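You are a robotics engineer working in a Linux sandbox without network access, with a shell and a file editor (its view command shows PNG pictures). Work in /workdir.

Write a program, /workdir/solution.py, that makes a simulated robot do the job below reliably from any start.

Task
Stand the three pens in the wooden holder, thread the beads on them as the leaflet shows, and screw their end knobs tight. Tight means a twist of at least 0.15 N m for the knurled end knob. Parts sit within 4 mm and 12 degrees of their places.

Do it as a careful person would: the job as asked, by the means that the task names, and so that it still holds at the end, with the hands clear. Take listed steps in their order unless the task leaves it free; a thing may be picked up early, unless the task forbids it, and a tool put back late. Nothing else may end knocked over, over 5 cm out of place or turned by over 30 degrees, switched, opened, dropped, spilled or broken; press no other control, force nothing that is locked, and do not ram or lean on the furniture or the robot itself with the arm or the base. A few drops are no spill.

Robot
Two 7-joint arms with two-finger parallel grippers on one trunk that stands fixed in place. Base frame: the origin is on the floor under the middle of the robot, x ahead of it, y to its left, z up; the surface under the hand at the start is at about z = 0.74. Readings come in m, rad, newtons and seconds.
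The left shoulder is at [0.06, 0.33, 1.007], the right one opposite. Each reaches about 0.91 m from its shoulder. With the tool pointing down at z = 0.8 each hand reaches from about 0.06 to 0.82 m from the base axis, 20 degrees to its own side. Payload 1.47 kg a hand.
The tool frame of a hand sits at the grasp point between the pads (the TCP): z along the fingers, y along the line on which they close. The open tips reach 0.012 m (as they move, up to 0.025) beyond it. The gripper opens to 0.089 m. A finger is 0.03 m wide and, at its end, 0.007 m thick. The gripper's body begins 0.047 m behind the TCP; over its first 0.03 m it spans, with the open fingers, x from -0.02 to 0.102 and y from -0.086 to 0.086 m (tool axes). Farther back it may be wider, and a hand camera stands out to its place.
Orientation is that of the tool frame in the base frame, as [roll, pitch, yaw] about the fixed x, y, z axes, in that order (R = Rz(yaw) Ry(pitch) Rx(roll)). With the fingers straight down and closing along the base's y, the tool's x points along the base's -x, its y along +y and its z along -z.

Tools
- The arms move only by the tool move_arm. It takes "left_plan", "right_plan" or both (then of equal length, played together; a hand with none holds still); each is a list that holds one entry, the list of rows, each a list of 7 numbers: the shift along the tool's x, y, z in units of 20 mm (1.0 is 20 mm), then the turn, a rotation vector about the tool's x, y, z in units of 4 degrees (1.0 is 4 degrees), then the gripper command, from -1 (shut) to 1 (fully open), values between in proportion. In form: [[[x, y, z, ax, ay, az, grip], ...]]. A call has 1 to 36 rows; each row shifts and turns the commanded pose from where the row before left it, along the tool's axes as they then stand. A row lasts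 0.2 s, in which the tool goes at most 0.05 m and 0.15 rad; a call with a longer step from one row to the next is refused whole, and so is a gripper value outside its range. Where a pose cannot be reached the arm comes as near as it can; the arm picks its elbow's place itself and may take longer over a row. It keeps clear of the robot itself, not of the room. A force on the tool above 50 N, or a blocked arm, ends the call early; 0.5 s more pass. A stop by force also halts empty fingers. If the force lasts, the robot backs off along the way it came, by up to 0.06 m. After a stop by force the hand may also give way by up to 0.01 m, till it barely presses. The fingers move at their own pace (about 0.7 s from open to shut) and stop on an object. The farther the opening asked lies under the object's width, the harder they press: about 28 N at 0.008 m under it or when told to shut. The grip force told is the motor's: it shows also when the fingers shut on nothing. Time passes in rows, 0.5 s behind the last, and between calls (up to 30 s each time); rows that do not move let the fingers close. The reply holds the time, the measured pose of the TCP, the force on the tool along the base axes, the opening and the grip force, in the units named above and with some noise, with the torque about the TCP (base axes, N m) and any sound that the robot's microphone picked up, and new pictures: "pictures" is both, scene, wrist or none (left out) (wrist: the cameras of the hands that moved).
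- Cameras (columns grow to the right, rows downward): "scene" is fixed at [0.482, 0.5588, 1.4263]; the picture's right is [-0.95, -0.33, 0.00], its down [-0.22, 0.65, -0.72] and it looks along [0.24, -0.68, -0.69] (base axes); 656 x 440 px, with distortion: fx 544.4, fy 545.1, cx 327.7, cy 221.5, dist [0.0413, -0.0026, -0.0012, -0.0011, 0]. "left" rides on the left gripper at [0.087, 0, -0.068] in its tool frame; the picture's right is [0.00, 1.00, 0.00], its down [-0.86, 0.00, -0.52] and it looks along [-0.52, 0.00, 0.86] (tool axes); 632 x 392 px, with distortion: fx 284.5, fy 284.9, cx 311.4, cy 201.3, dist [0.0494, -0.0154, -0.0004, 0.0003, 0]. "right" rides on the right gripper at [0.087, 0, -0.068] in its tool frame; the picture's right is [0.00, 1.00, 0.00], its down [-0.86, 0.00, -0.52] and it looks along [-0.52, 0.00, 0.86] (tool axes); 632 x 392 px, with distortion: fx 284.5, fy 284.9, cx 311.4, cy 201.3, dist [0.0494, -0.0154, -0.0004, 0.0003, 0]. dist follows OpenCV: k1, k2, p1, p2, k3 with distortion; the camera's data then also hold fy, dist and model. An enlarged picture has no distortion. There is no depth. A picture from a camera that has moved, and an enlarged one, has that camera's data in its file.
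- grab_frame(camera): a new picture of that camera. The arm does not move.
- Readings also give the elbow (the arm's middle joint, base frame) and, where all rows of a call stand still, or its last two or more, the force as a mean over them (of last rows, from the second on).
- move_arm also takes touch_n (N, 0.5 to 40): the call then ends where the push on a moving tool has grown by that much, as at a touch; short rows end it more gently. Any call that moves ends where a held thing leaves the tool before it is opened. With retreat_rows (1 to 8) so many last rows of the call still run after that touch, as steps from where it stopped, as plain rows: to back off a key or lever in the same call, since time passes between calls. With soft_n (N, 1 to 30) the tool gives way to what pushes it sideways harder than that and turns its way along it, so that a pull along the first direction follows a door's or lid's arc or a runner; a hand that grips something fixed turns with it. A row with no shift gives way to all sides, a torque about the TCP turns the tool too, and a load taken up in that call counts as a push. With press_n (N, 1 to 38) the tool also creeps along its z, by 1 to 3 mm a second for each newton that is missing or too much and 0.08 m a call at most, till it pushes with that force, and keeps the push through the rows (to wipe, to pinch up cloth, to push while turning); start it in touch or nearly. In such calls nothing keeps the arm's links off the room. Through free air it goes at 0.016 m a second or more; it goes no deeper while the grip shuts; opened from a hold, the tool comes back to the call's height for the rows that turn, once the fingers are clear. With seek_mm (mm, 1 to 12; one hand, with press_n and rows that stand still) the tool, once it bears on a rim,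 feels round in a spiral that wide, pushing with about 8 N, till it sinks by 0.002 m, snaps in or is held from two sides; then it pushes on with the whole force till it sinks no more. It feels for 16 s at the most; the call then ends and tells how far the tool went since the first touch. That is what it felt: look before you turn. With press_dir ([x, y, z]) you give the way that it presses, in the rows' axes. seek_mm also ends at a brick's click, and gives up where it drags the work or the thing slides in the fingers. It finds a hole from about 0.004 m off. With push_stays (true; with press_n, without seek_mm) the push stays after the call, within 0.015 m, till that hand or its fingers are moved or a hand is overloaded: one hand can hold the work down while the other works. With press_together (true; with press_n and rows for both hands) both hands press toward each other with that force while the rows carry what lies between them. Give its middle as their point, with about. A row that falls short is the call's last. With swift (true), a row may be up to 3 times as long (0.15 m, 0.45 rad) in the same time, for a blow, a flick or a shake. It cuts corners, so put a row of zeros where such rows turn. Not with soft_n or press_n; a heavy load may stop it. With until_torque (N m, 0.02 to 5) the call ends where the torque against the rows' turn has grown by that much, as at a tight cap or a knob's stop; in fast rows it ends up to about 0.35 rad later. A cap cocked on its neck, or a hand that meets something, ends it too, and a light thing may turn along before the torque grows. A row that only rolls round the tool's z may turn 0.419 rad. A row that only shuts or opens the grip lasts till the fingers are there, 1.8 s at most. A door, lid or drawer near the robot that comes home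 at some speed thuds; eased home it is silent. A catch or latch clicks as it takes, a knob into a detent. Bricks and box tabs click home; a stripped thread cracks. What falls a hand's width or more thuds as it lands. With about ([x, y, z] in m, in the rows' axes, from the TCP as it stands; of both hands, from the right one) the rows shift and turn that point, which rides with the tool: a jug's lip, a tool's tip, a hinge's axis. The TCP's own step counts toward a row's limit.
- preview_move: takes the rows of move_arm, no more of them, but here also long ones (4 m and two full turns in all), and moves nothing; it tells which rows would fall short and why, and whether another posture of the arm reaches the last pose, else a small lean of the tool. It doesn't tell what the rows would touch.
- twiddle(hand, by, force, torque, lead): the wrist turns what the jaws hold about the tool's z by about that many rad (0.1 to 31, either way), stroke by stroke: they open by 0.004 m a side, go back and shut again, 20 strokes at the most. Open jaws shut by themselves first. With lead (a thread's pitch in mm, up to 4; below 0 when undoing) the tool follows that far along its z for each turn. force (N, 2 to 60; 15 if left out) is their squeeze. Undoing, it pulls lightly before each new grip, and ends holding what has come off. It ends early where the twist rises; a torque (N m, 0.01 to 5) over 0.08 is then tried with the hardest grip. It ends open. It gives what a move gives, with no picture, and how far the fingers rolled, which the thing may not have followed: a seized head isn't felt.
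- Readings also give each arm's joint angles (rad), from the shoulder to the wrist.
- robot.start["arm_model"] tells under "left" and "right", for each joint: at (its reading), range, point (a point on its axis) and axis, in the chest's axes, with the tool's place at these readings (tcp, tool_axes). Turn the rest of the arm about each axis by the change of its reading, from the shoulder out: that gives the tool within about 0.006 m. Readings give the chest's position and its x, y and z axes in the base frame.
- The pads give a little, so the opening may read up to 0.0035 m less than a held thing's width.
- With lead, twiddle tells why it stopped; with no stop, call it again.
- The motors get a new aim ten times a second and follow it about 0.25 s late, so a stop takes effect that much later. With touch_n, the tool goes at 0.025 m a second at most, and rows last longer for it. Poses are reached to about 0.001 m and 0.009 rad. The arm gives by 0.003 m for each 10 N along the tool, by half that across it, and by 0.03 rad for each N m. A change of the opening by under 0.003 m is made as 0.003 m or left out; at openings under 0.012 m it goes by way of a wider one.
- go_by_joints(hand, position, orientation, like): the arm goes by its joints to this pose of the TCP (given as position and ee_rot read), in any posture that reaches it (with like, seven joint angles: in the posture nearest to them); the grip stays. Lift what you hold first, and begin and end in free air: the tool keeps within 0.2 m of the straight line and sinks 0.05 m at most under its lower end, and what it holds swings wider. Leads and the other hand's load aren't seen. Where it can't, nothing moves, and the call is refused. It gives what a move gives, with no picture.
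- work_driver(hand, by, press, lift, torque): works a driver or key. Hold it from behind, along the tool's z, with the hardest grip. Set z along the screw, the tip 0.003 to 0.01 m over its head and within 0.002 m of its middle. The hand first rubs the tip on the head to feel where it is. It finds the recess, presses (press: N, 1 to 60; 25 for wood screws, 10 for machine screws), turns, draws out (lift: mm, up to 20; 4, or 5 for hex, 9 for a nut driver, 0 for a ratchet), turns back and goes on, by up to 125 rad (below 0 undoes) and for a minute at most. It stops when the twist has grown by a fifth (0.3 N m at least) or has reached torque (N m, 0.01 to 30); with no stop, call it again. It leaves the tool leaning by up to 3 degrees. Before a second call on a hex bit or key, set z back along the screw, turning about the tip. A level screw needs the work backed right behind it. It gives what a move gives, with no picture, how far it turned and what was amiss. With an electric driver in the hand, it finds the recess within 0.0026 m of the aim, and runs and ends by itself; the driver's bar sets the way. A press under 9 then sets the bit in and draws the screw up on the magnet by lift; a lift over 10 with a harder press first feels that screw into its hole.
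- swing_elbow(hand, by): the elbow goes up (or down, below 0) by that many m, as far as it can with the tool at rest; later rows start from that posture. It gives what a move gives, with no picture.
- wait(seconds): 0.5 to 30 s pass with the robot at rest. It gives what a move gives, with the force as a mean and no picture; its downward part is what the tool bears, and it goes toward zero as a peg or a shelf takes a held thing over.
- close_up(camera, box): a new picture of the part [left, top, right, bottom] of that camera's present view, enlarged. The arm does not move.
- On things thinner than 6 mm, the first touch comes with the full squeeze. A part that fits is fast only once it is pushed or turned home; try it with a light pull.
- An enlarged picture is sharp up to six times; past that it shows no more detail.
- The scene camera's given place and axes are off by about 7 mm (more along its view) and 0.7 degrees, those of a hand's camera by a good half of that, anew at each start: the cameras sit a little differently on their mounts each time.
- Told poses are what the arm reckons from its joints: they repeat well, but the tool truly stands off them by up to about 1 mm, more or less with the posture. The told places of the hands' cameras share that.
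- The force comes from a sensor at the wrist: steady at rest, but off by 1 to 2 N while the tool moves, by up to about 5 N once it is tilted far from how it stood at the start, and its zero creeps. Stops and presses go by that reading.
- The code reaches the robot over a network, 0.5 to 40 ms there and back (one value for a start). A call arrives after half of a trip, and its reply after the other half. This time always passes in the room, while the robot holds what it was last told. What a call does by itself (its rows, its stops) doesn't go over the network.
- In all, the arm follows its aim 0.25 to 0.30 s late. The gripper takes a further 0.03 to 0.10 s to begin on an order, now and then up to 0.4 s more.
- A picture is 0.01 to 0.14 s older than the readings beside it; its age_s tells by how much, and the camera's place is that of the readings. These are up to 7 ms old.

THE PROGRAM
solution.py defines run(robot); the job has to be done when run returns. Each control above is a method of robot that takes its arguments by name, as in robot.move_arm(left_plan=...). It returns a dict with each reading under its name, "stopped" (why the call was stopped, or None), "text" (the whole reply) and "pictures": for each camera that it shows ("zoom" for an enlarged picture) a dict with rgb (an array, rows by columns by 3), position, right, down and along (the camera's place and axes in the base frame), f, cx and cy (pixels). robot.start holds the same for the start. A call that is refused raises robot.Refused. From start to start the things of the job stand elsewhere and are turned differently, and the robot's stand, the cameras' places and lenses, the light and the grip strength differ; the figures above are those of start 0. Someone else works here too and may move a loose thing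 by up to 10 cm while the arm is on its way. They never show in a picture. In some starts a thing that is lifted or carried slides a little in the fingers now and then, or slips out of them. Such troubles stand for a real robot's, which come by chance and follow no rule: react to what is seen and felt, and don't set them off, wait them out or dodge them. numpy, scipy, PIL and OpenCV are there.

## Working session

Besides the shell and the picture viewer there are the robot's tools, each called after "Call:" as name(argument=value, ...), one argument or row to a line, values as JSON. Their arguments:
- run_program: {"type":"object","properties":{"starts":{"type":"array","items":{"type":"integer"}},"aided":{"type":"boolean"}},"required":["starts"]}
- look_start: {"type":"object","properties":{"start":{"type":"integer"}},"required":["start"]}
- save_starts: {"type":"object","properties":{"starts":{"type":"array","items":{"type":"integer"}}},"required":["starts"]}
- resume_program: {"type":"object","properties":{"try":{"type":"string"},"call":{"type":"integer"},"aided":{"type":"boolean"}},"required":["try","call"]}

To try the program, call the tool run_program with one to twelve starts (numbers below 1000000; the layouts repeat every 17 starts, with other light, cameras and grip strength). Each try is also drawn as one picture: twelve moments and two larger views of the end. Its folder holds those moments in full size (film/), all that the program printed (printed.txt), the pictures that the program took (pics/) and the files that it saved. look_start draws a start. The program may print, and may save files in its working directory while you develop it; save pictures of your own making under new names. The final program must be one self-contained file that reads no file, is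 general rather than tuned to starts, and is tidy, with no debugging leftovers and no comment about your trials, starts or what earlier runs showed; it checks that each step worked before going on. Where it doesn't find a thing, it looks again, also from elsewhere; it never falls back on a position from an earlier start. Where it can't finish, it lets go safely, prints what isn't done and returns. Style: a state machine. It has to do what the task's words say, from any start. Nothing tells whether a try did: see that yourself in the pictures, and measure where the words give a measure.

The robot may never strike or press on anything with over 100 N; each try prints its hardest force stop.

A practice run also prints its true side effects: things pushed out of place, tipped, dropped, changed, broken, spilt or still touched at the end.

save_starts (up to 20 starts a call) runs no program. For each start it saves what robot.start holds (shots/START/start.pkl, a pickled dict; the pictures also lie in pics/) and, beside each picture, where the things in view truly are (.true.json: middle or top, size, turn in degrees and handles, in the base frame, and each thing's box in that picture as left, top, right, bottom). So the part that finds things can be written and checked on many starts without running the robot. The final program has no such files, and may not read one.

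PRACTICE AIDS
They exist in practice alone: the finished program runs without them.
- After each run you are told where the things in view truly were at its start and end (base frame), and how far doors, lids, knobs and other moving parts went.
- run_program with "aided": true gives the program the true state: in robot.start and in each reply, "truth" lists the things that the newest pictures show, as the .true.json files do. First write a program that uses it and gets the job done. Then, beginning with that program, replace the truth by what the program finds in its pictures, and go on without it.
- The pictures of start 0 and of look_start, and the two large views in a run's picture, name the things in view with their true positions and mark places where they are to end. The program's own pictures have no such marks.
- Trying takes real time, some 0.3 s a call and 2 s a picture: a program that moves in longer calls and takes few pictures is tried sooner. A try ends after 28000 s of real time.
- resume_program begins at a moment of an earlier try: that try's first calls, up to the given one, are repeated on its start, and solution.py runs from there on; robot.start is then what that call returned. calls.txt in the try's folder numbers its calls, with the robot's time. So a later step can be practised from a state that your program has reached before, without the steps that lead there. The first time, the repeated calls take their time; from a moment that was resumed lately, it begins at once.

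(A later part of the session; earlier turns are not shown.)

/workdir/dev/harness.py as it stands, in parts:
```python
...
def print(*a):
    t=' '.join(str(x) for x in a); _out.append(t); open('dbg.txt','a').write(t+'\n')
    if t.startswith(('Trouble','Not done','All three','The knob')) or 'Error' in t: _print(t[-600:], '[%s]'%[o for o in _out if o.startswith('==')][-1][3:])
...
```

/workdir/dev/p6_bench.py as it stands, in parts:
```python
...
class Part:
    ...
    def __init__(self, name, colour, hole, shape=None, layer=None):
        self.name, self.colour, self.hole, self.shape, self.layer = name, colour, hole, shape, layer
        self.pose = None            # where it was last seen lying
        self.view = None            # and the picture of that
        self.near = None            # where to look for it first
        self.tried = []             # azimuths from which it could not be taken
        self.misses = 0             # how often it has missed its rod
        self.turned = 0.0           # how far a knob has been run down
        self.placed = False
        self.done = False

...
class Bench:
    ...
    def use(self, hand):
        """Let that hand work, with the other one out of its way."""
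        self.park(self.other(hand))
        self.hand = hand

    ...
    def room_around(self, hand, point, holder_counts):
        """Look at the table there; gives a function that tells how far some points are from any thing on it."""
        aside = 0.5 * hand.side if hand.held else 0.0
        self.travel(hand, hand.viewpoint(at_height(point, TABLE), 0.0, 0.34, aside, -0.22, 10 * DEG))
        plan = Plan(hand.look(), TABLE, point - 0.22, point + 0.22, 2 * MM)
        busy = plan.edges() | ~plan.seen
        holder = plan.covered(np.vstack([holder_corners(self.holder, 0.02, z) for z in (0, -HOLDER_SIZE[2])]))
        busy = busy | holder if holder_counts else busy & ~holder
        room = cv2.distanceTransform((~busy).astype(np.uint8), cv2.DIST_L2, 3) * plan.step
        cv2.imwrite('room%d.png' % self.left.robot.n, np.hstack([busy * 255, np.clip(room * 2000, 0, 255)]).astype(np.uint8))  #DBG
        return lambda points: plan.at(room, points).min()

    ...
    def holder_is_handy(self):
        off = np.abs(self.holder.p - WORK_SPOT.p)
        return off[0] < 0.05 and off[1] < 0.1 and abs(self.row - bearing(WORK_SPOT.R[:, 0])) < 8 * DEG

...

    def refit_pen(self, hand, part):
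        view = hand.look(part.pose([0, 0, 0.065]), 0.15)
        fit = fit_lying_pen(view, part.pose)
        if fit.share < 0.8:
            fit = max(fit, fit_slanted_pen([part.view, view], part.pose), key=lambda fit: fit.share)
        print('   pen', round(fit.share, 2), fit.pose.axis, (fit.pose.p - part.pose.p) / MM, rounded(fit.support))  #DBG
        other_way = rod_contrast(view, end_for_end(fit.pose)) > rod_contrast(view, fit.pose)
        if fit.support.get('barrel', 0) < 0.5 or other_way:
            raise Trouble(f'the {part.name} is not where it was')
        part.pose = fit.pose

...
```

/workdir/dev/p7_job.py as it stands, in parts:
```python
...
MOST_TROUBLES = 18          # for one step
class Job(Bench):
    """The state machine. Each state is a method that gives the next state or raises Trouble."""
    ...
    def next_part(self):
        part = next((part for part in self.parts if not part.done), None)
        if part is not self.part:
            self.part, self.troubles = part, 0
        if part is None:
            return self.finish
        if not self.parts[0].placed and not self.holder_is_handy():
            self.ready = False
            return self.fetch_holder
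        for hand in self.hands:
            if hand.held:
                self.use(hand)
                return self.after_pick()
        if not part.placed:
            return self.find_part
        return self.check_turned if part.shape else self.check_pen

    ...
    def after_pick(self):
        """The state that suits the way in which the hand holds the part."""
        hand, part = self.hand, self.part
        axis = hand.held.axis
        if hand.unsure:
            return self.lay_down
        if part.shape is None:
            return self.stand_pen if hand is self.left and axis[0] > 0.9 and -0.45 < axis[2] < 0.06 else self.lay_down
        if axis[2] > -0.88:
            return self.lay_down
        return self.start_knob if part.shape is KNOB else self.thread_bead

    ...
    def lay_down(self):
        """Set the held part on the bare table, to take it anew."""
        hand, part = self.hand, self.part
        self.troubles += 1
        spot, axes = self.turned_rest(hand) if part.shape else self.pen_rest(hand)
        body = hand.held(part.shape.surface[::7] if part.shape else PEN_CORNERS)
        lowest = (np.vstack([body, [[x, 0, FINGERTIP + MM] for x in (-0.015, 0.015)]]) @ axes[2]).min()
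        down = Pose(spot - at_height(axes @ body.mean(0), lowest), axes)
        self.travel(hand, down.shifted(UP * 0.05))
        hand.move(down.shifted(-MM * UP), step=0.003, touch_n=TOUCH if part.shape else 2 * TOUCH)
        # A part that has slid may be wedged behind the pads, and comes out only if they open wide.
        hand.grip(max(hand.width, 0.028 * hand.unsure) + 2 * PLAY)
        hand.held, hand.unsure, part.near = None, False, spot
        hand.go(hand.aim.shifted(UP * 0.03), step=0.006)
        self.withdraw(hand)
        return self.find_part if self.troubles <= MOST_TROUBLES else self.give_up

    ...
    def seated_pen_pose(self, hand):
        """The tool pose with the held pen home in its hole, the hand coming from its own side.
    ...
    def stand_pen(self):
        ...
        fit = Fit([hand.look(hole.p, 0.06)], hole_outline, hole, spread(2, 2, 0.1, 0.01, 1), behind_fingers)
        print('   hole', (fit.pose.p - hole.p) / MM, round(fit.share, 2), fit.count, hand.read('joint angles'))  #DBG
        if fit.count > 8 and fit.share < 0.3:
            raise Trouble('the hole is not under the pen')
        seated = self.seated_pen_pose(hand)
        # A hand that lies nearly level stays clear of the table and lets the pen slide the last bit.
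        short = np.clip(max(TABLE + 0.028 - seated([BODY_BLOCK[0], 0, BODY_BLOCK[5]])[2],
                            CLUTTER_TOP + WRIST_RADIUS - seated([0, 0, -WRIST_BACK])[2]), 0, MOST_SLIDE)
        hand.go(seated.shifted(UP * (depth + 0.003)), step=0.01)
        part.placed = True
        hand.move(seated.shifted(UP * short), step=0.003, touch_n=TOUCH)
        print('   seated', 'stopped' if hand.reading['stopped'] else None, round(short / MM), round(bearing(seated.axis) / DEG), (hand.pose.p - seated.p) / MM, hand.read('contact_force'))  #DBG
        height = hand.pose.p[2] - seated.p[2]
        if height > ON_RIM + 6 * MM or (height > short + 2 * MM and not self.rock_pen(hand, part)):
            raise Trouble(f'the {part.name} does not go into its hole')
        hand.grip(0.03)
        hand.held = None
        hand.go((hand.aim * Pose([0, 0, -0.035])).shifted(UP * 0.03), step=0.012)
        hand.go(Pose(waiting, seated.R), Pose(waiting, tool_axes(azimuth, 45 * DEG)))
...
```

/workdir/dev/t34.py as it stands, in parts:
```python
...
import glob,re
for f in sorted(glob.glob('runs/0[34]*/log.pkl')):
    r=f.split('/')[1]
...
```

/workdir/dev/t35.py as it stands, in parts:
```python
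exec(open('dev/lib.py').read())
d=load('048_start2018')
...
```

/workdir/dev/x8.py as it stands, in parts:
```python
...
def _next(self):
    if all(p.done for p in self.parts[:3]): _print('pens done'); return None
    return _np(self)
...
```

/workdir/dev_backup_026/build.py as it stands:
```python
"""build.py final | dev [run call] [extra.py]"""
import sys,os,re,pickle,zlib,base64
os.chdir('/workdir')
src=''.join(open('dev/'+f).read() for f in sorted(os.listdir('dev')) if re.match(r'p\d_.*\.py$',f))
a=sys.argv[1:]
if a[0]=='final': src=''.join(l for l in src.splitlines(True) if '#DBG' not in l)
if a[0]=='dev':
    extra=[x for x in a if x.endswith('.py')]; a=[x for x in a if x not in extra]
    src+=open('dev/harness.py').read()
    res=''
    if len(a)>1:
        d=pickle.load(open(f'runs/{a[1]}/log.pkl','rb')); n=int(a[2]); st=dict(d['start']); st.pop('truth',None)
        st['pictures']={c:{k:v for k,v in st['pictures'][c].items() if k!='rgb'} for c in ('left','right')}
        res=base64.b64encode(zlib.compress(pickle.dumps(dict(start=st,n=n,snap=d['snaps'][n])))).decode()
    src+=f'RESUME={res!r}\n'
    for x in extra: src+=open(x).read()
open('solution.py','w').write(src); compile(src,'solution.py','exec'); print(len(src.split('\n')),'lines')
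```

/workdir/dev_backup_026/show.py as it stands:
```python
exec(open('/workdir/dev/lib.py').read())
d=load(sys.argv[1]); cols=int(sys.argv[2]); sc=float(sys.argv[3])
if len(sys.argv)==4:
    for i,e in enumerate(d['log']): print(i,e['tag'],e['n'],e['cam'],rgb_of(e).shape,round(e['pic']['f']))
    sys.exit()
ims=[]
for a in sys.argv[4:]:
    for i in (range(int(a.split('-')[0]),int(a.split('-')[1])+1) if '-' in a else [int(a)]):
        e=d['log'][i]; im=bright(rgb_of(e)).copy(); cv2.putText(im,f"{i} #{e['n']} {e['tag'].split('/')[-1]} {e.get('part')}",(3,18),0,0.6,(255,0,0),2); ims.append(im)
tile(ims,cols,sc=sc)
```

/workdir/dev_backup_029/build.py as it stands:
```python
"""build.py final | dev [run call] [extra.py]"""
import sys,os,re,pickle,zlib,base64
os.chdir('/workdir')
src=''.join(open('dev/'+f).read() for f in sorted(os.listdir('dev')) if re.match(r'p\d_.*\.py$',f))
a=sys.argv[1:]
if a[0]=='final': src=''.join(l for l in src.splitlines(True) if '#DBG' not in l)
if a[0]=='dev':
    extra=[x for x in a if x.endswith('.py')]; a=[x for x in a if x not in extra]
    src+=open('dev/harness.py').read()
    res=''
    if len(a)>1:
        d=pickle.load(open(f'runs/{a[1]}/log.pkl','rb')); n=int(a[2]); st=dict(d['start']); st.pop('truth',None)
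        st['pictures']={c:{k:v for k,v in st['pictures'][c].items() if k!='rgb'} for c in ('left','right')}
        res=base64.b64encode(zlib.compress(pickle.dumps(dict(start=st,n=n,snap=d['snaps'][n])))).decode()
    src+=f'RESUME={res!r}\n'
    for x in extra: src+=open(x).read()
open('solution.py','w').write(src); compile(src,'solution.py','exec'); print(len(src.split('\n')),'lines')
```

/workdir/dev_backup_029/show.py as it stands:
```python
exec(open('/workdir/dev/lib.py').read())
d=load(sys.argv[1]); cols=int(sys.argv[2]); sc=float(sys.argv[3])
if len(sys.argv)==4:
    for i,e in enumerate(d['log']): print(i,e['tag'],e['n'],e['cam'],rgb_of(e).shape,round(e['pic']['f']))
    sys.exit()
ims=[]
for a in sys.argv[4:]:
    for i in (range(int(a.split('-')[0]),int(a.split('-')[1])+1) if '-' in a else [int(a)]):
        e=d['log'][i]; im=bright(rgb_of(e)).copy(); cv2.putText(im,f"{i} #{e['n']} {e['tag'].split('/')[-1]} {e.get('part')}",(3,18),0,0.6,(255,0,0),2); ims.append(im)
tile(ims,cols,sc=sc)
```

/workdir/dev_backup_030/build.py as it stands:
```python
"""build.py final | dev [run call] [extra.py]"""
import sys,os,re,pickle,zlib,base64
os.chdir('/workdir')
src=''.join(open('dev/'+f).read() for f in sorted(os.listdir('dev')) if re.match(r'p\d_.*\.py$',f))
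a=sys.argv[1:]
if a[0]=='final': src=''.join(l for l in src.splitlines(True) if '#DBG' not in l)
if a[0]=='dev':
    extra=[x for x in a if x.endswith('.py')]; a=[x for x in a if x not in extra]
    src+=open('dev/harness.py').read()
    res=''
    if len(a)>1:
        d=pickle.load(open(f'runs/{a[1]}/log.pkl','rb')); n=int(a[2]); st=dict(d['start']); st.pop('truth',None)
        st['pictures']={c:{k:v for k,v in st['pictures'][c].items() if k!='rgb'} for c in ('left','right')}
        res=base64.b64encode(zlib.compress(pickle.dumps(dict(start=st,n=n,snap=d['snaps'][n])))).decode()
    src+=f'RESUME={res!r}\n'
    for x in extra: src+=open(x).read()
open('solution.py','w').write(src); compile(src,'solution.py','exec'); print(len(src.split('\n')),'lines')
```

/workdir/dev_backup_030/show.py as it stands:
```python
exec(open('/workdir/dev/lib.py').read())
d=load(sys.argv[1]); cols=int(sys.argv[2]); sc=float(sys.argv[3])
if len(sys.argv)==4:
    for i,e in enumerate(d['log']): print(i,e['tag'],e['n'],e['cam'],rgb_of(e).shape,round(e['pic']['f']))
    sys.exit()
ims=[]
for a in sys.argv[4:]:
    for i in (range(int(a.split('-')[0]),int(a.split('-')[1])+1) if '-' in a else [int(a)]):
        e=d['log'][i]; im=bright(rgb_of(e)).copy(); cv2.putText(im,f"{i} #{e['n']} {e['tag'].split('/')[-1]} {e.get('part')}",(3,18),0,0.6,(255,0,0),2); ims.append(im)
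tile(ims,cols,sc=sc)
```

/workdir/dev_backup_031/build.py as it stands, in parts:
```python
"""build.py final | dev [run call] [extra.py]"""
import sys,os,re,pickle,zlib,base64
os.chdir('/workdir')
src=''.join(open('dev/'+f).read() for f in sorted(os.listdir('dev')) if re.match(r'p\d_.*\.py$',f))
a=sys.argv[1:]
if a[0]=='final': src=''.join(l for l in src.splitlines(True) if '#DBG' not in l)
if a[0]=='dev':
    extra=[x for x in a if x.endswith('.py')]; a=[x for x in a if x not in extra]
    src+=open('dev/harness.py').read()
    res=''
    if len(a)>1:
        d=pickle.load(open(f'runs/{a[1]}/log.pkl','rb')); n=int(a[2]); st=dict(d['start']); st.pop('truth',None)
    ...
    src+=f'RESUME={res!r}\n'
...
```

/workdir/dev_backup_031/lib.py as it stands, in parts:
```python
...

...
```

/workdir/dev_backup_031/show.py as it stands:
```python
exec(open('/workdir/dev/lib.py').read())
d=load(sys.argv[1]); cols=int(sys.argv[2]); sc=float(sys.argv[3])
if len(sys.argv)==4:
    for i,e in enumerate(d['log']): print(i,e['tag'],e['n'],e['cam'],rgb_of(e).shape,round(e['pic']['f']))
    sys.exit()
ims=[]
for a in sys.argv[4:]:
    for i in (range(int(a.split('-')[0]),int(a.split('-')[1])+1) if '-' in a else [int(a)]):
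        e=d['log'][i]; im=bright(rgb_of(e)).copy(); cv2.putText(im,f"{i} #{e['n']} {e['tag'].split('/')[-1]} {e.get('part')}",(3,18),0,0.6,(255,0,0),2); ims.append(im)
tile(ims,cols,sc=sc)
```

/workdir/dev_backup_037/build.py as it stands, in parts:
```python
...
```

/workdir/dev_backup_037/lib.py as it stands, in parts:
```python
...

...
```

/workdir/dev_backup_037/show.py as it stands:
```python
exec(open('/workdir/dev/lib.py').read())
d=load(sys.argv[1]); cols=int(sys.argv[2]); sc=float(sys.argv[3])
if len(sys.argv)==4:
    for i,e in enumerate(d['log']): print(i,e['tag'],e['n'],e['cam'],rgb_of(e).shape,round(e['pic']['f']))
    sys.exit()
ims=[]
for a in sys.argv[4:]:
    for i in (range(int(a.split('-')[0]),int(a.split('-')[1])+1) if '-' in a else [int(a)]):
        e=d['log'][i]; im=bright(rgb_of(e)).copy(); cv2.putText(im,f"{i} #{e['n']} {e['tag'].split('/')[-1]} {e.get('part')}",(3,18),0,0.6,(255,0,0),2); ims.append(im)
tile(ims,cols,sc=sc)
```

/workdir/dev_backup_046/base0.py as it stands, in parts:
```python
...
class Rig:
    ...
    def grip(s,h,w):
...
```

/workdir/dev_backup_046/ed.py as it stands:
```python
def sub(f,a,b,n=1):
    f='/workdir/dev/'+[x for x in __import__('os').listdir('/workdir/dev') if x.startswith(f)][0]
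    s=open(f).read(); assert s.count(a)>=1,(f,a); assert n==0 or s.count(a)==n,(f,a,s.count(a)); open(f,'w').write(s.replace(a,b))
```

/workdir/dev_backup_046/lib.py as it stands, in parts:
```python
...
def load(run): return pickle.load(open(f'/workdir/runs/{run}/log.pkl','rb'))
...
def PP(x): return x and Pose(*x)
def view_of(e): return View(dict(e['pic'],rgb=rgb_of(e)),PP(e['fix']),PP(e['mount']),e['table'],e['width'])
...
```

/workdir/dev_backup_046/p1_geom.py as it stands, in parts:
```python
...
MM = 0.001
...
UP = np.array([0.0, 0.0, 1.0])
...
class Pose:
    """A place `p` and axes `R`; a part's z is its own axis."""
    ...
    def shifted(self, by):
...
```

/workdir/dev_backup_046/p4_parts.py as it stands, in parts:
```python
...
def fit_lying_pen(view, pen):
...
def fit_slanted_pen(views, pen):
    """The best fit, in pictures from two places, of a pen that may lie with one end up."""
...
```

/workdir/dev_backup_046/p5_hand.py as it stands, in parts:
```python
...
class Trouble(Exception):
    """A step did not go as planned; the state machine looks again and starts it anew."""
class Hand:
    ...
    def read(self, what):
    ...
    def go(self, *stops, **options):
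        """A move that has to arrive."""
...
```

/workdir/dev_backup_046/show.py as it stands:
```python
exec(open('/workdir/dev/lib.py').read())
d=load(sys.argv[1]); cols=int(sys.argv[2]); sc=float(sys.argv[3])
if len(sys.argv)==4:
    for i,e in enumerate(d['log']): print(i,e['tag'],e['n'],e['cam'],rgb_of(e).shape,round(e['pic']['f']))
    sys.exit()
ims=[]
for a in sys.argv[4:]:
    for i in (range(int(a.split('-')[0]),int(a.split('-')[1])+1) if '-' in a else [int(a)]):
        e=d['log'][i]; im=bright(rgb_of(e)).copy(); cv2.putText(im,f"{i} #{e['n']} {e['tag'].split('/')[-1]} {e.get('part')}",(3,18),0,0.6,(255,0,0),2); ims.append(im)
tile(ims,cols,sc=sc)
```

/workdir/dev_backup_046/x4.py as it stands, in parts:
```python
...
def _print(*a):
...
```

```bash
cd /workdir && python dev/show.py 049_start22 3 0.8 21 22 23 26 29 30 48 49 70; python - <<'E'
import pickle,numpy as np
d=pickle.load(open('/workdir/runs/049_start22/log.pkl','rb'))
for j in d['joints']:
    if 62<=j[0]<=87 and j[3]=='left': print(j[0],j[1],j[2],np.round(j[4],2),j[5],j[6])
for e in d['log'][20:31]: print(e['n'],[(t['name'],t['centre']) for t in (e['truth'] or []) if 'pen' in t['name'] and 'holder' not in t['name']])
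E
```

```text
63 pick_pen/travel move_arm [ 0.06  0.81  0.21  1.33 -0.11  1.22  0.27] [0.307, 0.3039, 1.1709] [0.6488, 0.1978, 0.7999]
65 pick_pen move_arm [ 0.06  0.81  0.21  1.35 -0.11  1.23  0.27] [0.3061, 0.3039, 1.173] [0.6386, 0.1971, 0.797]
66 pick_pen move_arm [ 0.06  0.83  0.21  1.35 -0.11  1.2   0.27] [0.3101, 0.303, 1.1662] [0.6394, 0.197, 0.7797]
67 recover/withdraw move_arm [ 0.06  0.78  0.21  1.34 -0.1   1.27  0.27] [0.3021, 0.3042, 1.1791] [0.6389, 0.1969, 0.8153]
68 recover/withdraw move_arm [ 0.06  0.78  0.21  1.33 -0.1   1.27  0.27] [0.3021, 0.3042, 1.1791] [0.6389, 0.197, 0.8151]
69 find_part/travel move_arm [ 0.    0.14  0.24  2.01 -0.12  0.7   0.21] [0.1519, 0.317, 1.2899] [0.6124, 0.2023, 0.9548]
72 pick_pen/travel move_arm [ 0.06  0.64  0.2   1.65 -0.14  0.9   0.31] [0.2748, 0.3059, 1.2109] [0.6376, 0.1969, 0.7982]
74 pick_pen move_arm [ 0.06  0.64  0.2   1.65 -0.14  0.9   0.31] [0.2749, 0.3069, 1.211] [0.6386, 0.1972, 0.7986]
75 pick_pen move_arm [ 0.06  0.67  0.19  1.66 -0.14  0.86  0.31] [0.2813, 0.3059, 1.2051] [0.6385, 0.1976, 0.7819]
76 recover/withdraw move_arm [ 0.06  0.61  0.2   1.64 -0.13  0.93  0.3 ] [0.2701, 0.307, 1.2169] [0.6387, 0.1976, 0.8149]
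77 recover/withdraw move_arm [ 0.06  0.61  0.2   1.64 -0.13  0.93  0.3 ] [0.2701, 0.307, 1.2169] [0.6385, 0.1976, 0.8145]
78 find_part/travel move_arm [ 0.02  0.11  0.24  2.04 -0.09  0.73  0.2 ] [0.1422, 0.3168, 1.2931] [0.5975, 0.2021, 0.9558]
81 pick_pen/travel move_arm [ 0.07  0.74  0.19  1.45 -0.09  1.16  0.27] [0.295, 0.303, 1.1879] [0.6297, 0.1963, 0.7984]
83 pick_pen move_arm [ 0.07  0.76  0.19  1.43 -0.09  1.17  0.27] [0.2982, 0.302, 1.1828] [0.6308, 0.1972, 0.7933]
84 pick_pen move_arm [ 0.08  0.79  0.18  1.44 -0.1   1.13  0.27] [0.3038, 0.3019, 1.176] [0.6305, 0.1968, 0.7733]
86 pick_pen move_arm [ 0.08  0.79  0.19  1.44 -0.1   1.13  0.27] [0.3039, 0.301, 1.176] [0.6305, 0.1967, 0.7735]
87 pick_pen move_arm [ 0.08  0.73  0.19  1.42 -0.09  1.21  0.26] [0.292, 0.303, 1.191] [0.6302, 0.1968, 0.8151]
59 [('pink bead pen', [0.64, 0.197, 0.758]), ('teal bead pen', [0.64, 0.141, 0.758]), ('purple bead pen', [0.64, 0.253, 0.758])]
61 [('pink bead pen', [0.64, 0.197, 0.758]), ('teal bead pen', [0.64, 0.141, 0.758]), ('purple bead pen', [0.64, 0.253, 0.758])]
62 [('pink bead pen', [0.64, 0.197, 0.758]), ('teal bead pen', [0.64, 0.141, 0.758]), ('purple bead pen', [0.64, 0.253, 0.758])]
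64 [('pink bead pen', [0.64, 0.197, 0.758]), ('teal bead pen', [0.64, 0.141, 0.758]), ('purple bead pen', [0.64, 0.253, 0.758])]
70 [('pink bead pen', [0.641, 0.197, 0.758]), ('teal bead pen', [0.641, 0.141, 0.758]), ('purple bead pen', [0.641, 0.253, 0.758])]
71 [('pink bead pen', [0.641, 0.197, 0.758]), ('teal bead pen', [0.641, 0.141, 0.758]), ('purple bead pen', [0.641, 0.253, 0.758])]
73 [('pink bead pen', [0.641, 0.197, 0.758]), ('teal bead pen', [0.641, 0.141, 0.758]), ('purple bead pen', [0.641, 0.253, 0.758])]
79 [('pink bead pen', [0.641, 0.197, 0.758]), ('teal bead pen', [0.641, 0.141, 0.758]), ('purple bead pen', [0.641, 0.253, 0.758])]
80 [('pink bead pen', [0.641, 0.197, 0.758]), ('teal bead pen', [0.641, 0.141, 0.758]), ('purple bead pen', [0.641, 0.253, 0.758])]
82 [('pink bead pen', [0.641, 0.197, 0.758]), ('teal bead pen', [0.641, 0.141, 0.758]), ('purple bead pen', [0.641, 0.253, 0.758])]
85 [('pink bead pen', [0.641, 0.197, 0.758]), ('teal bead pen', [0.641, 0.141, 0.758]), ('purple bead pen', [0.641, 0.253, 0.758])]
```

View /workdir/v/a.png

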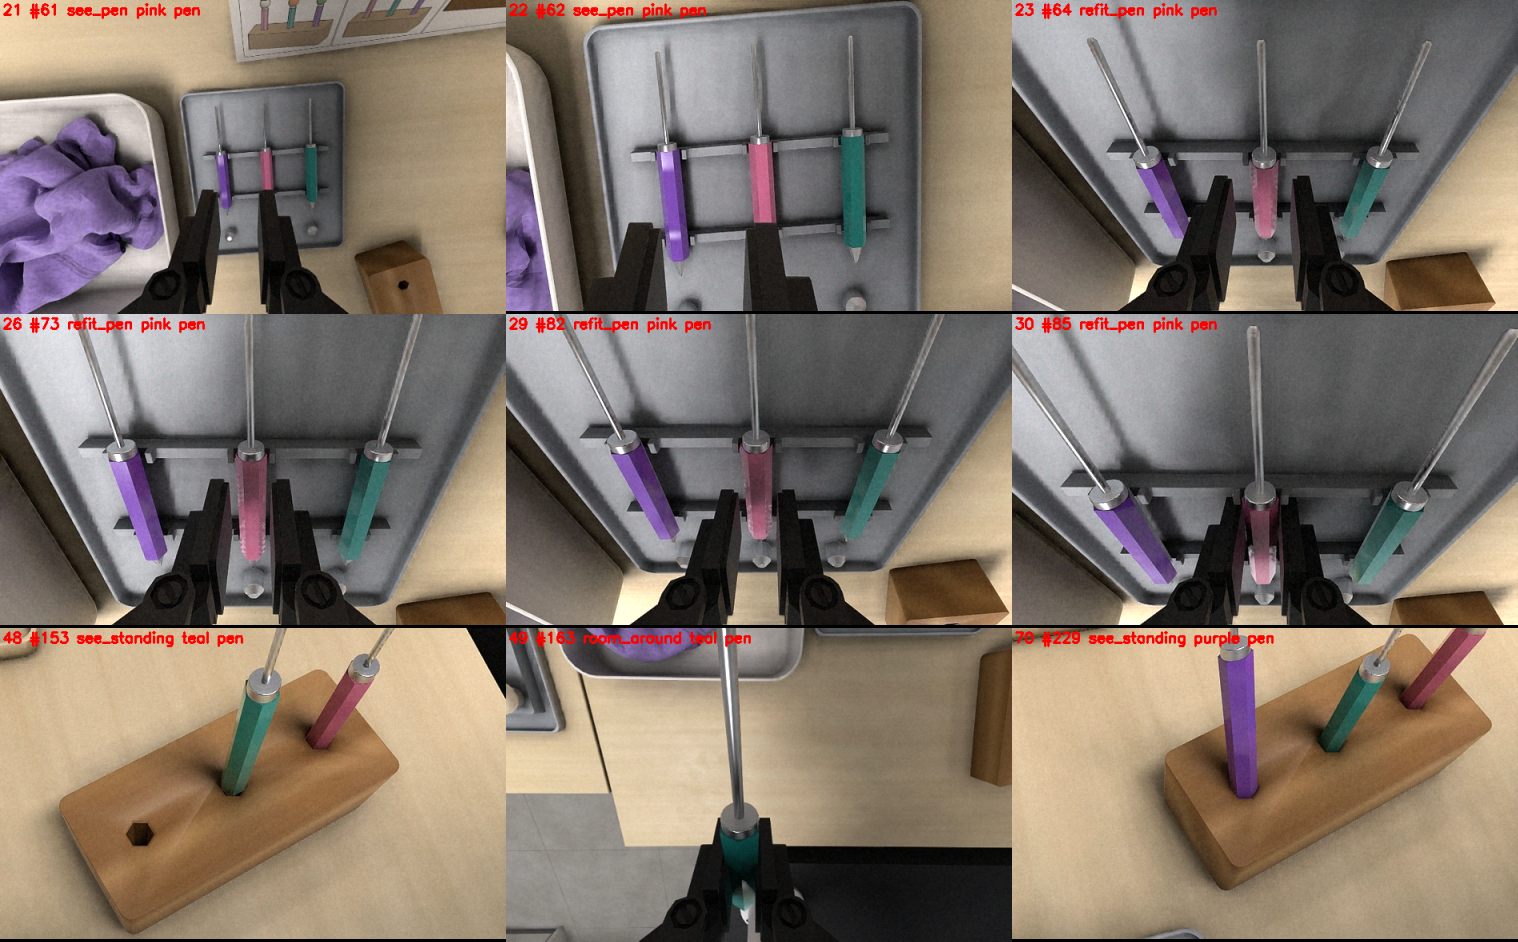

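```bash
cd /workdir && cat > dev/t36.py <<'E'
exec(open('dev/lib.py').read())
import glob
rows=[]
for f in sorted(glob.glob('runs/0[34]*/log.pkl')):
    r=f.split('/')[1]
    if r[:3] in ('030',): continue
    d=load(r)
    for i,e in enumerate(d['log']):
        if not e['tag'].endswith('refit_pen') or not e['truth']: continue
        t=[x for x in e['truth'] if x['name']==e['part'].replace(' pen',' bead pen')]
        if not t: continue
        c=np.array(t[0]['centre']); v=view_of(e); p=PP(e['pose'])
        fits=[fit_lying_pen(v,p*Pose([0,0,s])) for s in (0,-0.016,0.016)]
        err=lambda q:(q([0,0,0.07])-c)@q.axis/MM
        b=max(fits,key=lambda f:f.share); b2=max(fits,key=lambda f:f.score)
        rows.append((err(p),err(fits[0].pose),err(b.pose),err(b2.pose)))
        if max(abs(x) for x in rows[-1])>2.5: print(r,i,np.round(rows[-1],1),[round(f.share,2) for f in fits],[round(f.score) for f in fits])
rows=np.abs(rows); print(len(rows),np.percentile(rows,[50,90,99],axis=0).round(1))
E
time python dev/t36.py; grep -n "class Fit" -A75 dev/p2_view.py | grep -nE "share|score|match|merit"
```

```text
032_start21 22 [ 1.2  2.7  2.7 -2.1] [0.81, 0.76, 0.71] [65, 65, 48]
034_start21 23 [2.1 2.5 2.5 2.5] [0.78, 0.68, 0.6] [68, 52, 36]
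035_start28 26 [ -2.8  -5.9  -5.9 -20.2] [0.59, 0.58, 0.5] [27, 49, 21]
035_start28 29 [ -2.5 -17.1 -17.2 -17.2] [0.53, 0.54, 0.41] [50, 50, 11]
035_start28 32 [ -2.7 -17.1 -22.  -22. ] [0.52, 0.55, 0.44] [49, 50, 14]
035_start28 35 [ 2.4  2.5 16.5 -8.8] [0.46, 0.46, 0.51] [25, 38, 22]
035_start28 38 [ 2.5  2.8 16.4 -7.6] [0.47, 0.45, 0.56] [24, 36, 23]
035_start28 41 [ 2.8  2.3  2.3 -7.9] [0.61, 0.49, 0.53] [29, 40, 20]
035_start28 44 [ -3.4  -8.4 -22.1 -22.1] [0.48, 0.58, 0.49] [35, 53, 14]
035_start28 47 [ 2.2  3.2  3.2 -8. ] [0.52, 0.46, 0.48] [22, 38, 21]
035_start28 50 [ -3.9 -16.9 -22.2 -22.2] [0.54, 0.54, 0.43] [50, 53, 13]
035_start28 58 [-2.3 -6.4  1.9  1.9] [0.73, 0.66, 0.74] [66, 62, 70]
036_start28 26 [ 2.5  5.8  5.8 -1.6] [0.75, 0.68, 0.63] [39, 44, 27]
038_start12 55 [-0.9 -0.3  3.2 -0.3] [0.8, 0.71, 0.8] [64, 56, 52]
048_start17 33 [-0.2  0.3  0.3 -4. ] [0.82, 0.78, 0.65] [64, 64, 31]
049_start22 23 [21.  13.9  1.1  1.1] [0.65, 0.84, 0.58] [43, 67, 24]
171 [[ 0.5  0.5  0.5  0.5]
 [ 2.   2.2  2.2  2.1]
 [ 3.5 16.9 22.  22. ]]
5:268-    share of each named edge that was found where the fitted outline has it. `share` is that of
6:269-    the whole outline, `match` how well the picture's edges run along it, and `score` the sum of that.
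13:276-        self.share = self.match = self.score = 0.0
38:301-        self.share = float(good.mean())
41:304-            self.match, self.score = float(trace.agreement().mean()), float(trace.agreement().sum())
44:307-    def merit(self):
45:308-        """For choosing between outlines of different length: a clean match counts for more than a long one."""
46:309-        return self.score * self.match ** 2
real	0m8.734s
user	0m8.602s
sys	0m0.284s
```

```bash
cd /workdir && python - <<'E'
exec(open('dev/ed.py').read())
sub('p6','''        fit = fit_lying_pen(view, part.pose)
        if fit.share < 0.8:
            fit = max(fit, fit_slanted_pen([part.view, view], part.pose), key=lambda fit: fit.share)
''','''        fits = [fit_lying_pen(view, part.pose * Pose(UP * slide)) for slide in (0.0, 16 * MM, -16 * MM)]
        fit = next((fit for fit in fits if fit.share > 0.8), None)
        if fit is None:
            fit = max(fits[0], fit_slanted_pen([part.view, view], part.pose), key=lambda fit: fit.share)
''')
sub('p7','''        if not self.parts[0].placed and not self.holder_is_handy():
            self.ready = False
            return self.fetch_holder
        for hand in self.hands:
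            if hand.held:
                self.use(hand)
                return self.after_pick()
''','''        astray = not self.parts[0].placed and not self.holder_is_handy()
        for hand in self.hands:
            if hand.held:
                self.use(hand)
                return self.lay_down if astray else self.after_pick()
        if astray:
            self.ready = False
            return self.fetch_holder
''')
sub('p7','return self.find_part if self.troubles <= MOST_TROUBLES else self.give_up','return self.next_part if self.troubles <= MOST_TROUBLES else self.give_up')
sub('p7','''        hand.go(seated.shifted(UP * (depth + 0.003)), step=0.01)
        part.placed = True
''','''        hand.go(seated.shifted(UP * (depth + 0.003)), step=0.01)
''')
sub('p7','''            return self.lay_down
        hand.go(self.seated_pen_pose(hand).shifted(UP * (depth + 0.018)))
''','''            return self.lay_down
        part.placed = True
        hand.go(self.seated_pen_pose(hand).shifted(UP * (depth + 0.018)))
''')
sub('p7',"        self.placed = False\n" ,"        self.placed = False\n") if False else None
sub('p6',"        self.placed = False\n","        self.placed = False         # it has been brought to its place and is to be looked for there\n")
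sub('p6',"        cv2.imwrite('room%d.png' % self.left.robot.n, np.hstack([busy * 255, np.clip(room * 2000, 0, 255)]).astype(np.uint8))  #DBG\n","")
E
python dev/build.py final && python dev/lint.py; cat dev/x5.py dev/x6.py | head -60; cat runs/046_start2006/printed.txt
```

```text
2081 lines
once: ['__mul__']
attr never read: []
unused in hole_outline {'eye'}
unused in holder_outline {'eye'}
["print(f'Trouble: {trouble}.')", "print(f'Trouble: {trouble}.')", "print(f'Trouble: {trouble}.')", "print('Not done: ' + '; '.join(left_over) + '.' if left_over else 'All three pens are done.')"]

_rock=Job.rock_pen
def _try(self,hand,part):
    seated=self.seated_pen_pose(hand); H=lambda: round((hand.pose.p[2]-seated.p[2])/MM,1)
    st=hand.move(seated.shifted(UP*0.014),step=0.002,touch_n=12)
    print('   firm',st and st[:30],H(),hand.read('contact_force'),hand.width)
    if H()>17:
        ax=upright(self.on_axis(part,0)); a0=hand.aim
        down=(a0.R.T@-UP).tolist()
        for ang in (10,-10,0):
            z=hand.aim.p[2]-a0.p[2]
            st=hand.move((ax*upright([0,0,0],ang*DEG)*ax.inverse()*a0).shifted(UP*z),step=0.003,press_n=6,press_dir=down)
            print('   twist',ang,st and st[:30],H(),hand.read('contact_force'),hand.width)
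            if H()<17: break
    if H()<17:
        st=hand.move(Pose(at_height(hand.aim.p,seated.p[2]+0.003),hand.aim.R),step=0.003,touch_n=8); print('   rest',st and st[:30],H(),hand.read('contact_force')); return True
    return _rock(self,hand,part)
Job.rock_pen=_try
Job.pick_turned=lambda self: None

DEV_TROUBLES=5; DEV_CLOCK=1000
_call=Hand.call
def _traced(self,control,**k):
    r=_call(self,control,**k)
    if self.name=='right':
        g=self.robot.grab_frame(camera='right'); t=[x for x in g.get('truth') or [] if x['name'].startswith('white flower')]
        print(control,'tcp',self.pose.p,'w',self.width,'f',self.read('grasp_force'),self.read('contact_force'),t and (self.pose.local(t[0]['centre'])/MM,t[0]['tilt']),[l for l in self.reading['text'].split('\n') if 'sound' in l.lower()][:1])
    return r
Hand.call=_traced

_np=Job.next_part
def _next(self):
    if self.part.done:
        self.park(self.right)
        for k in range(0): self.right.grip(0); _print('shut',self.right.width); self.right.grip(0.03)
        return self.finish
    return _np(self)
Job.next_part=_next
All three pens are done.
```

```bash
cd /workdir && cat > dev/x9.py <<'E'

DEV_TROUBLES=10; DEV_CLOCK=6000
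_np=Job.next_part; _hh=Job.holder_is_handy; _ms=Job.measure_pen; _S={'astray':0,'m':{}}
def _next(self):
    if all(p.done for p in self.parts[:3]): _print('pens done'); return None
    return _np(self)
def _handy(self):
    if 0<_S['astray']<4: _S['astray']+=1; return False
    return _hh(self)
def _measure(self,hand,part):
    k=_S['m'][part.name]=_S['m'].get(part.name,0)+1; i=self.parts.index(part)
    if i==0 and _S['astray']==0: _S['astray']=1; raise Trouble('forced: holder moved')
    if i>0 and k==2:
        if i==2: hand.go(hand.aim.shifted(-0.012*UP))
        hand.grip(0.02); hand.grip(0.021); hand.go(hand.aim*Pose([0,0,-0.04])); hand.grip(0)
    return _ms(self,hand,part)
Job.next_part=_next; Job.holder_is_handy=_handy; Job.measure_pen=_measure
E
python dev/build.py dev dev/x9.py
```

```text
2223 lines
```

Call:
run_program(
  starts=[24],
  aided=true,
)

```text
start 24: the program ran to its end; ended at 349 s after 235 calls; force stops 0; side effects: none; picture: runs/050_start24/film.png
truly, at the start (base frame, m): wooden pen holder middle [0.71, 0.028, 0.761], turned 7.0 degrees; pink bead pen middle [0.7, 0.221, 0.758], turned -11.0 degrees; white round bead middle [0.638, -0.205, 0.752], turned -83.0 degrees; red flower bead middle [0.567, -0.122, 0.752], turned -83.0 degrees; yellow round bead middle [0.704, -0.243, 0.752], turned -83.0 degrees; teal bead pen middle [0.689, 0.166, 0.758], turned -11.0 degrees; orange round bead middle [0.585, -0.259, 0.752], turned -83.0 degrees; white flower bead middle [0.692, -0.152, 0.752], turned -83.0 degrees; blue round bead middle [0.627, -0.114, 0.752], turned -83.0 degrees; purple bead pen middle [0.711, 0.276, 0.758], turned -11.0 degrees; green round bead middle [0.573, -0.167, 0.752], turned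 -83.0 degrees; yellow flower bead middle [0.645, -0.251, 0.752], turned -83.0 degrees; pink round bead middle [0.686, -0.106, 0.752], turned -83.0 degrees; knurled end knob middle [0.611, 0.296, 0.752], turned 79.0 degrees; knurled end knob middle [0.6, 0.241, 0.752], turned 79.0 degrees; knurled end knob middle [0.589, 0.186, 0.752], turned 79.0 degrees
truly, at the end (base frame, m): wooden pen holder middle [0.416, 0.02, 0.761], turned 16.0 degrees; pink bead pen middle [0.362, 0.005, 0.816], turned -164.0 degrees; white round bead middle [0.638, -0.205, 0.752], turned -83.0 degrees; red flower bead middle [0.567, -0.122, 0.752], turned -83.0 degrees; yellow round bead middle [0.704, -0.243, 0.752], turned -83.0 degrees; teal bead pen middle [0.416, 0.019, 0.816], turned -104.0 degrees; orange round bead middle [0.585, -0.259, 0.752], turned -83.0 degrees; white flower bead middle [0.692, -0.152, 0.752], turned -83.0 degrees; blue round bead middle [0.627, -0.114, 0.752], turned -83.0 degrees; purple bead pen middle [0.469, 0.037, 0.816], turned -104.0 degrees; green round bead middle [0.573, -0.167, 0.752], turned -83.0 degrees; yellow flower bead middle [0.645, -0.251, 0.752], turned -83.0 degrees; pink round bead middle [0.686, -0.106, 0.752], turned -83.0 degrees; knurled end knob middle [0.589, 0.186, 0.752], turned 79.0 degrees; grey pen tray middle [0.678, 0.225, 0.748], turned -101.0 degrees; blue flower bead middle [0.579, -0.214, 0.752], turned -83.0 degrees
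Trouble: forced: holder moved. [66 stand_pen pink pen t=102]
Trouble: the teal pen has slid in the fingers. [173 stand_pen teal pen t=271]
Trouble: the purple pen has slid in the fingers. [209 stand_pen purple pen t=317]
pens done
```

```bash
cd /workdir && for r in runs/050_*; do echo $r; grep -vE "swing|candidate|calibration|   room|elbow |   pen |held pen|   hole" $r/dbg.txt | cut -c1-190; done
```

```text
runs/050_start24
== 0 survey  t=0
   [call 2 ['left hand out of reach, approached as far as the arm can: row 1']]
   [call 7 ['right hand out of reach, approached as far as the arm can: row 1']]
== 11 find_holder  t=17
== 15 fetch_holder  t=22
   spot [0. 0. 0.] 0.0 0.035788782
== 34 calibrate  t=52
   ink {1: 0.024073630571365356, -1: 0.1327681839466095}
== 56 find_part pink pen t=90
== 59 pick_pen pink pen t=93
== 66 stand_pen pink pen t=102
   [call 71 ['left hand out of reach, approached as far as the arm can: row 1']]
Trouble: forced: holder moved.
== 71 recover pink pen t=110
== 76 lay_down pink pen t=119
   spot [0. 0. 0.] 0.0 0.048084427
== 83 fetch_holder pink pen t=135
   spot [0. 0. 0.] 0.0 0.026905458
== 108 calibrate pink pen t=177
   ink {1: 0.02786259911954403, -1: 0.1496269404888153}
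== 130 find_part pink pen t=215
== 133 pick_pen pink pen t=217
== 140 stand_pen pink pen t=226
   [call 145 ['left hand out of reach, approached as far as the arm can: row 1']]
   seated stopped 14 -96 [ 0.465  0.145 23.856] [0.3, 0.2, -0.3]
   standing [ 1.02   0.418 -0.109] {'barrel': 0.99, 'collar': 0.89, 'end': 0.78, 'rod': 0.99} [ 0.85   0.487 18.646] {'barrel': 0.73, 'collar': 0.34, 'end': 0.11, 'rod': 0.61}
   standing [0.223 0.138 0.355] {'barrel': 0.94, 'collar': 0.95, 'end': 0.5, 'rod': 0.96} [-0.409  0.382 22.188] {'barrel': 0.66, 'collar': 0.21, 'end': 0.1, 'rod': 0.52}
== 163 find_part teal pen t=258
== 166 pick_pen teal pen t=262
== 173 stand_pen teal pen t=271
   [call 176 ['left hand out of reach, approached as far as the arm can: row 1']]
   [call 179 ['left hand out of reach, approached as far as the arm can: row 1']]
Trouble: the teal pen has slid in the fingers.
== 186 recover teal pen t=286
   standing [ 0.393 -1.027  0.759] {'barrel': 0.88, 'collar': 0.9, 'end': 0.28, 'rod': 0.91} [ 0.565 -0.27  21.676] {'barrel': 0.5, 'collar': 0.37, 'end': 0.27, 'rod': 0.99}
== 199 find_part purple pen t=304
== 202 pick_pen purple pen t=308
== 209 stand_pen purple pen t=317
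   holder moved 1.9
   [call 214 ['left hand out of reach, approached as far as the arm can: row 1']]
Trouble: the purple pen has slid in the fingers.
== 222 recover purple pen t=332
   standing [ 0.674 -0.311 -1.243] {'barrel': 0.94, 'collar': 0.86, 'end': 0.5, 'rod': 0.86} [-0.398  0.007 23.706] {'barrel': 0.65, 'collar': 0.32, 'end': 0.32, 'rod': 0.67}
margins {'left elbow': (0.483, 213, 'stand_pen'), 'left': (0.09, 'q7', 153, 'stand_pen/rock_pen'), 'right elbow': (0.411, 1, 'survey/park'), 'right': (0.28, 'q7', 8, 'survey/park')} t 349.1
```

```bash
cd /workdir && python dev/build.py final && python dev/lint.py | head -3 && rm -rf dev_backup_051 && cp -r dev dev_backup_051 && awk 'length>120' solution.py | wc -l
```

```text
2081 lines
once: ['__mul__']
attr never read: []
unused in hole_outline {'eye'}
0
```

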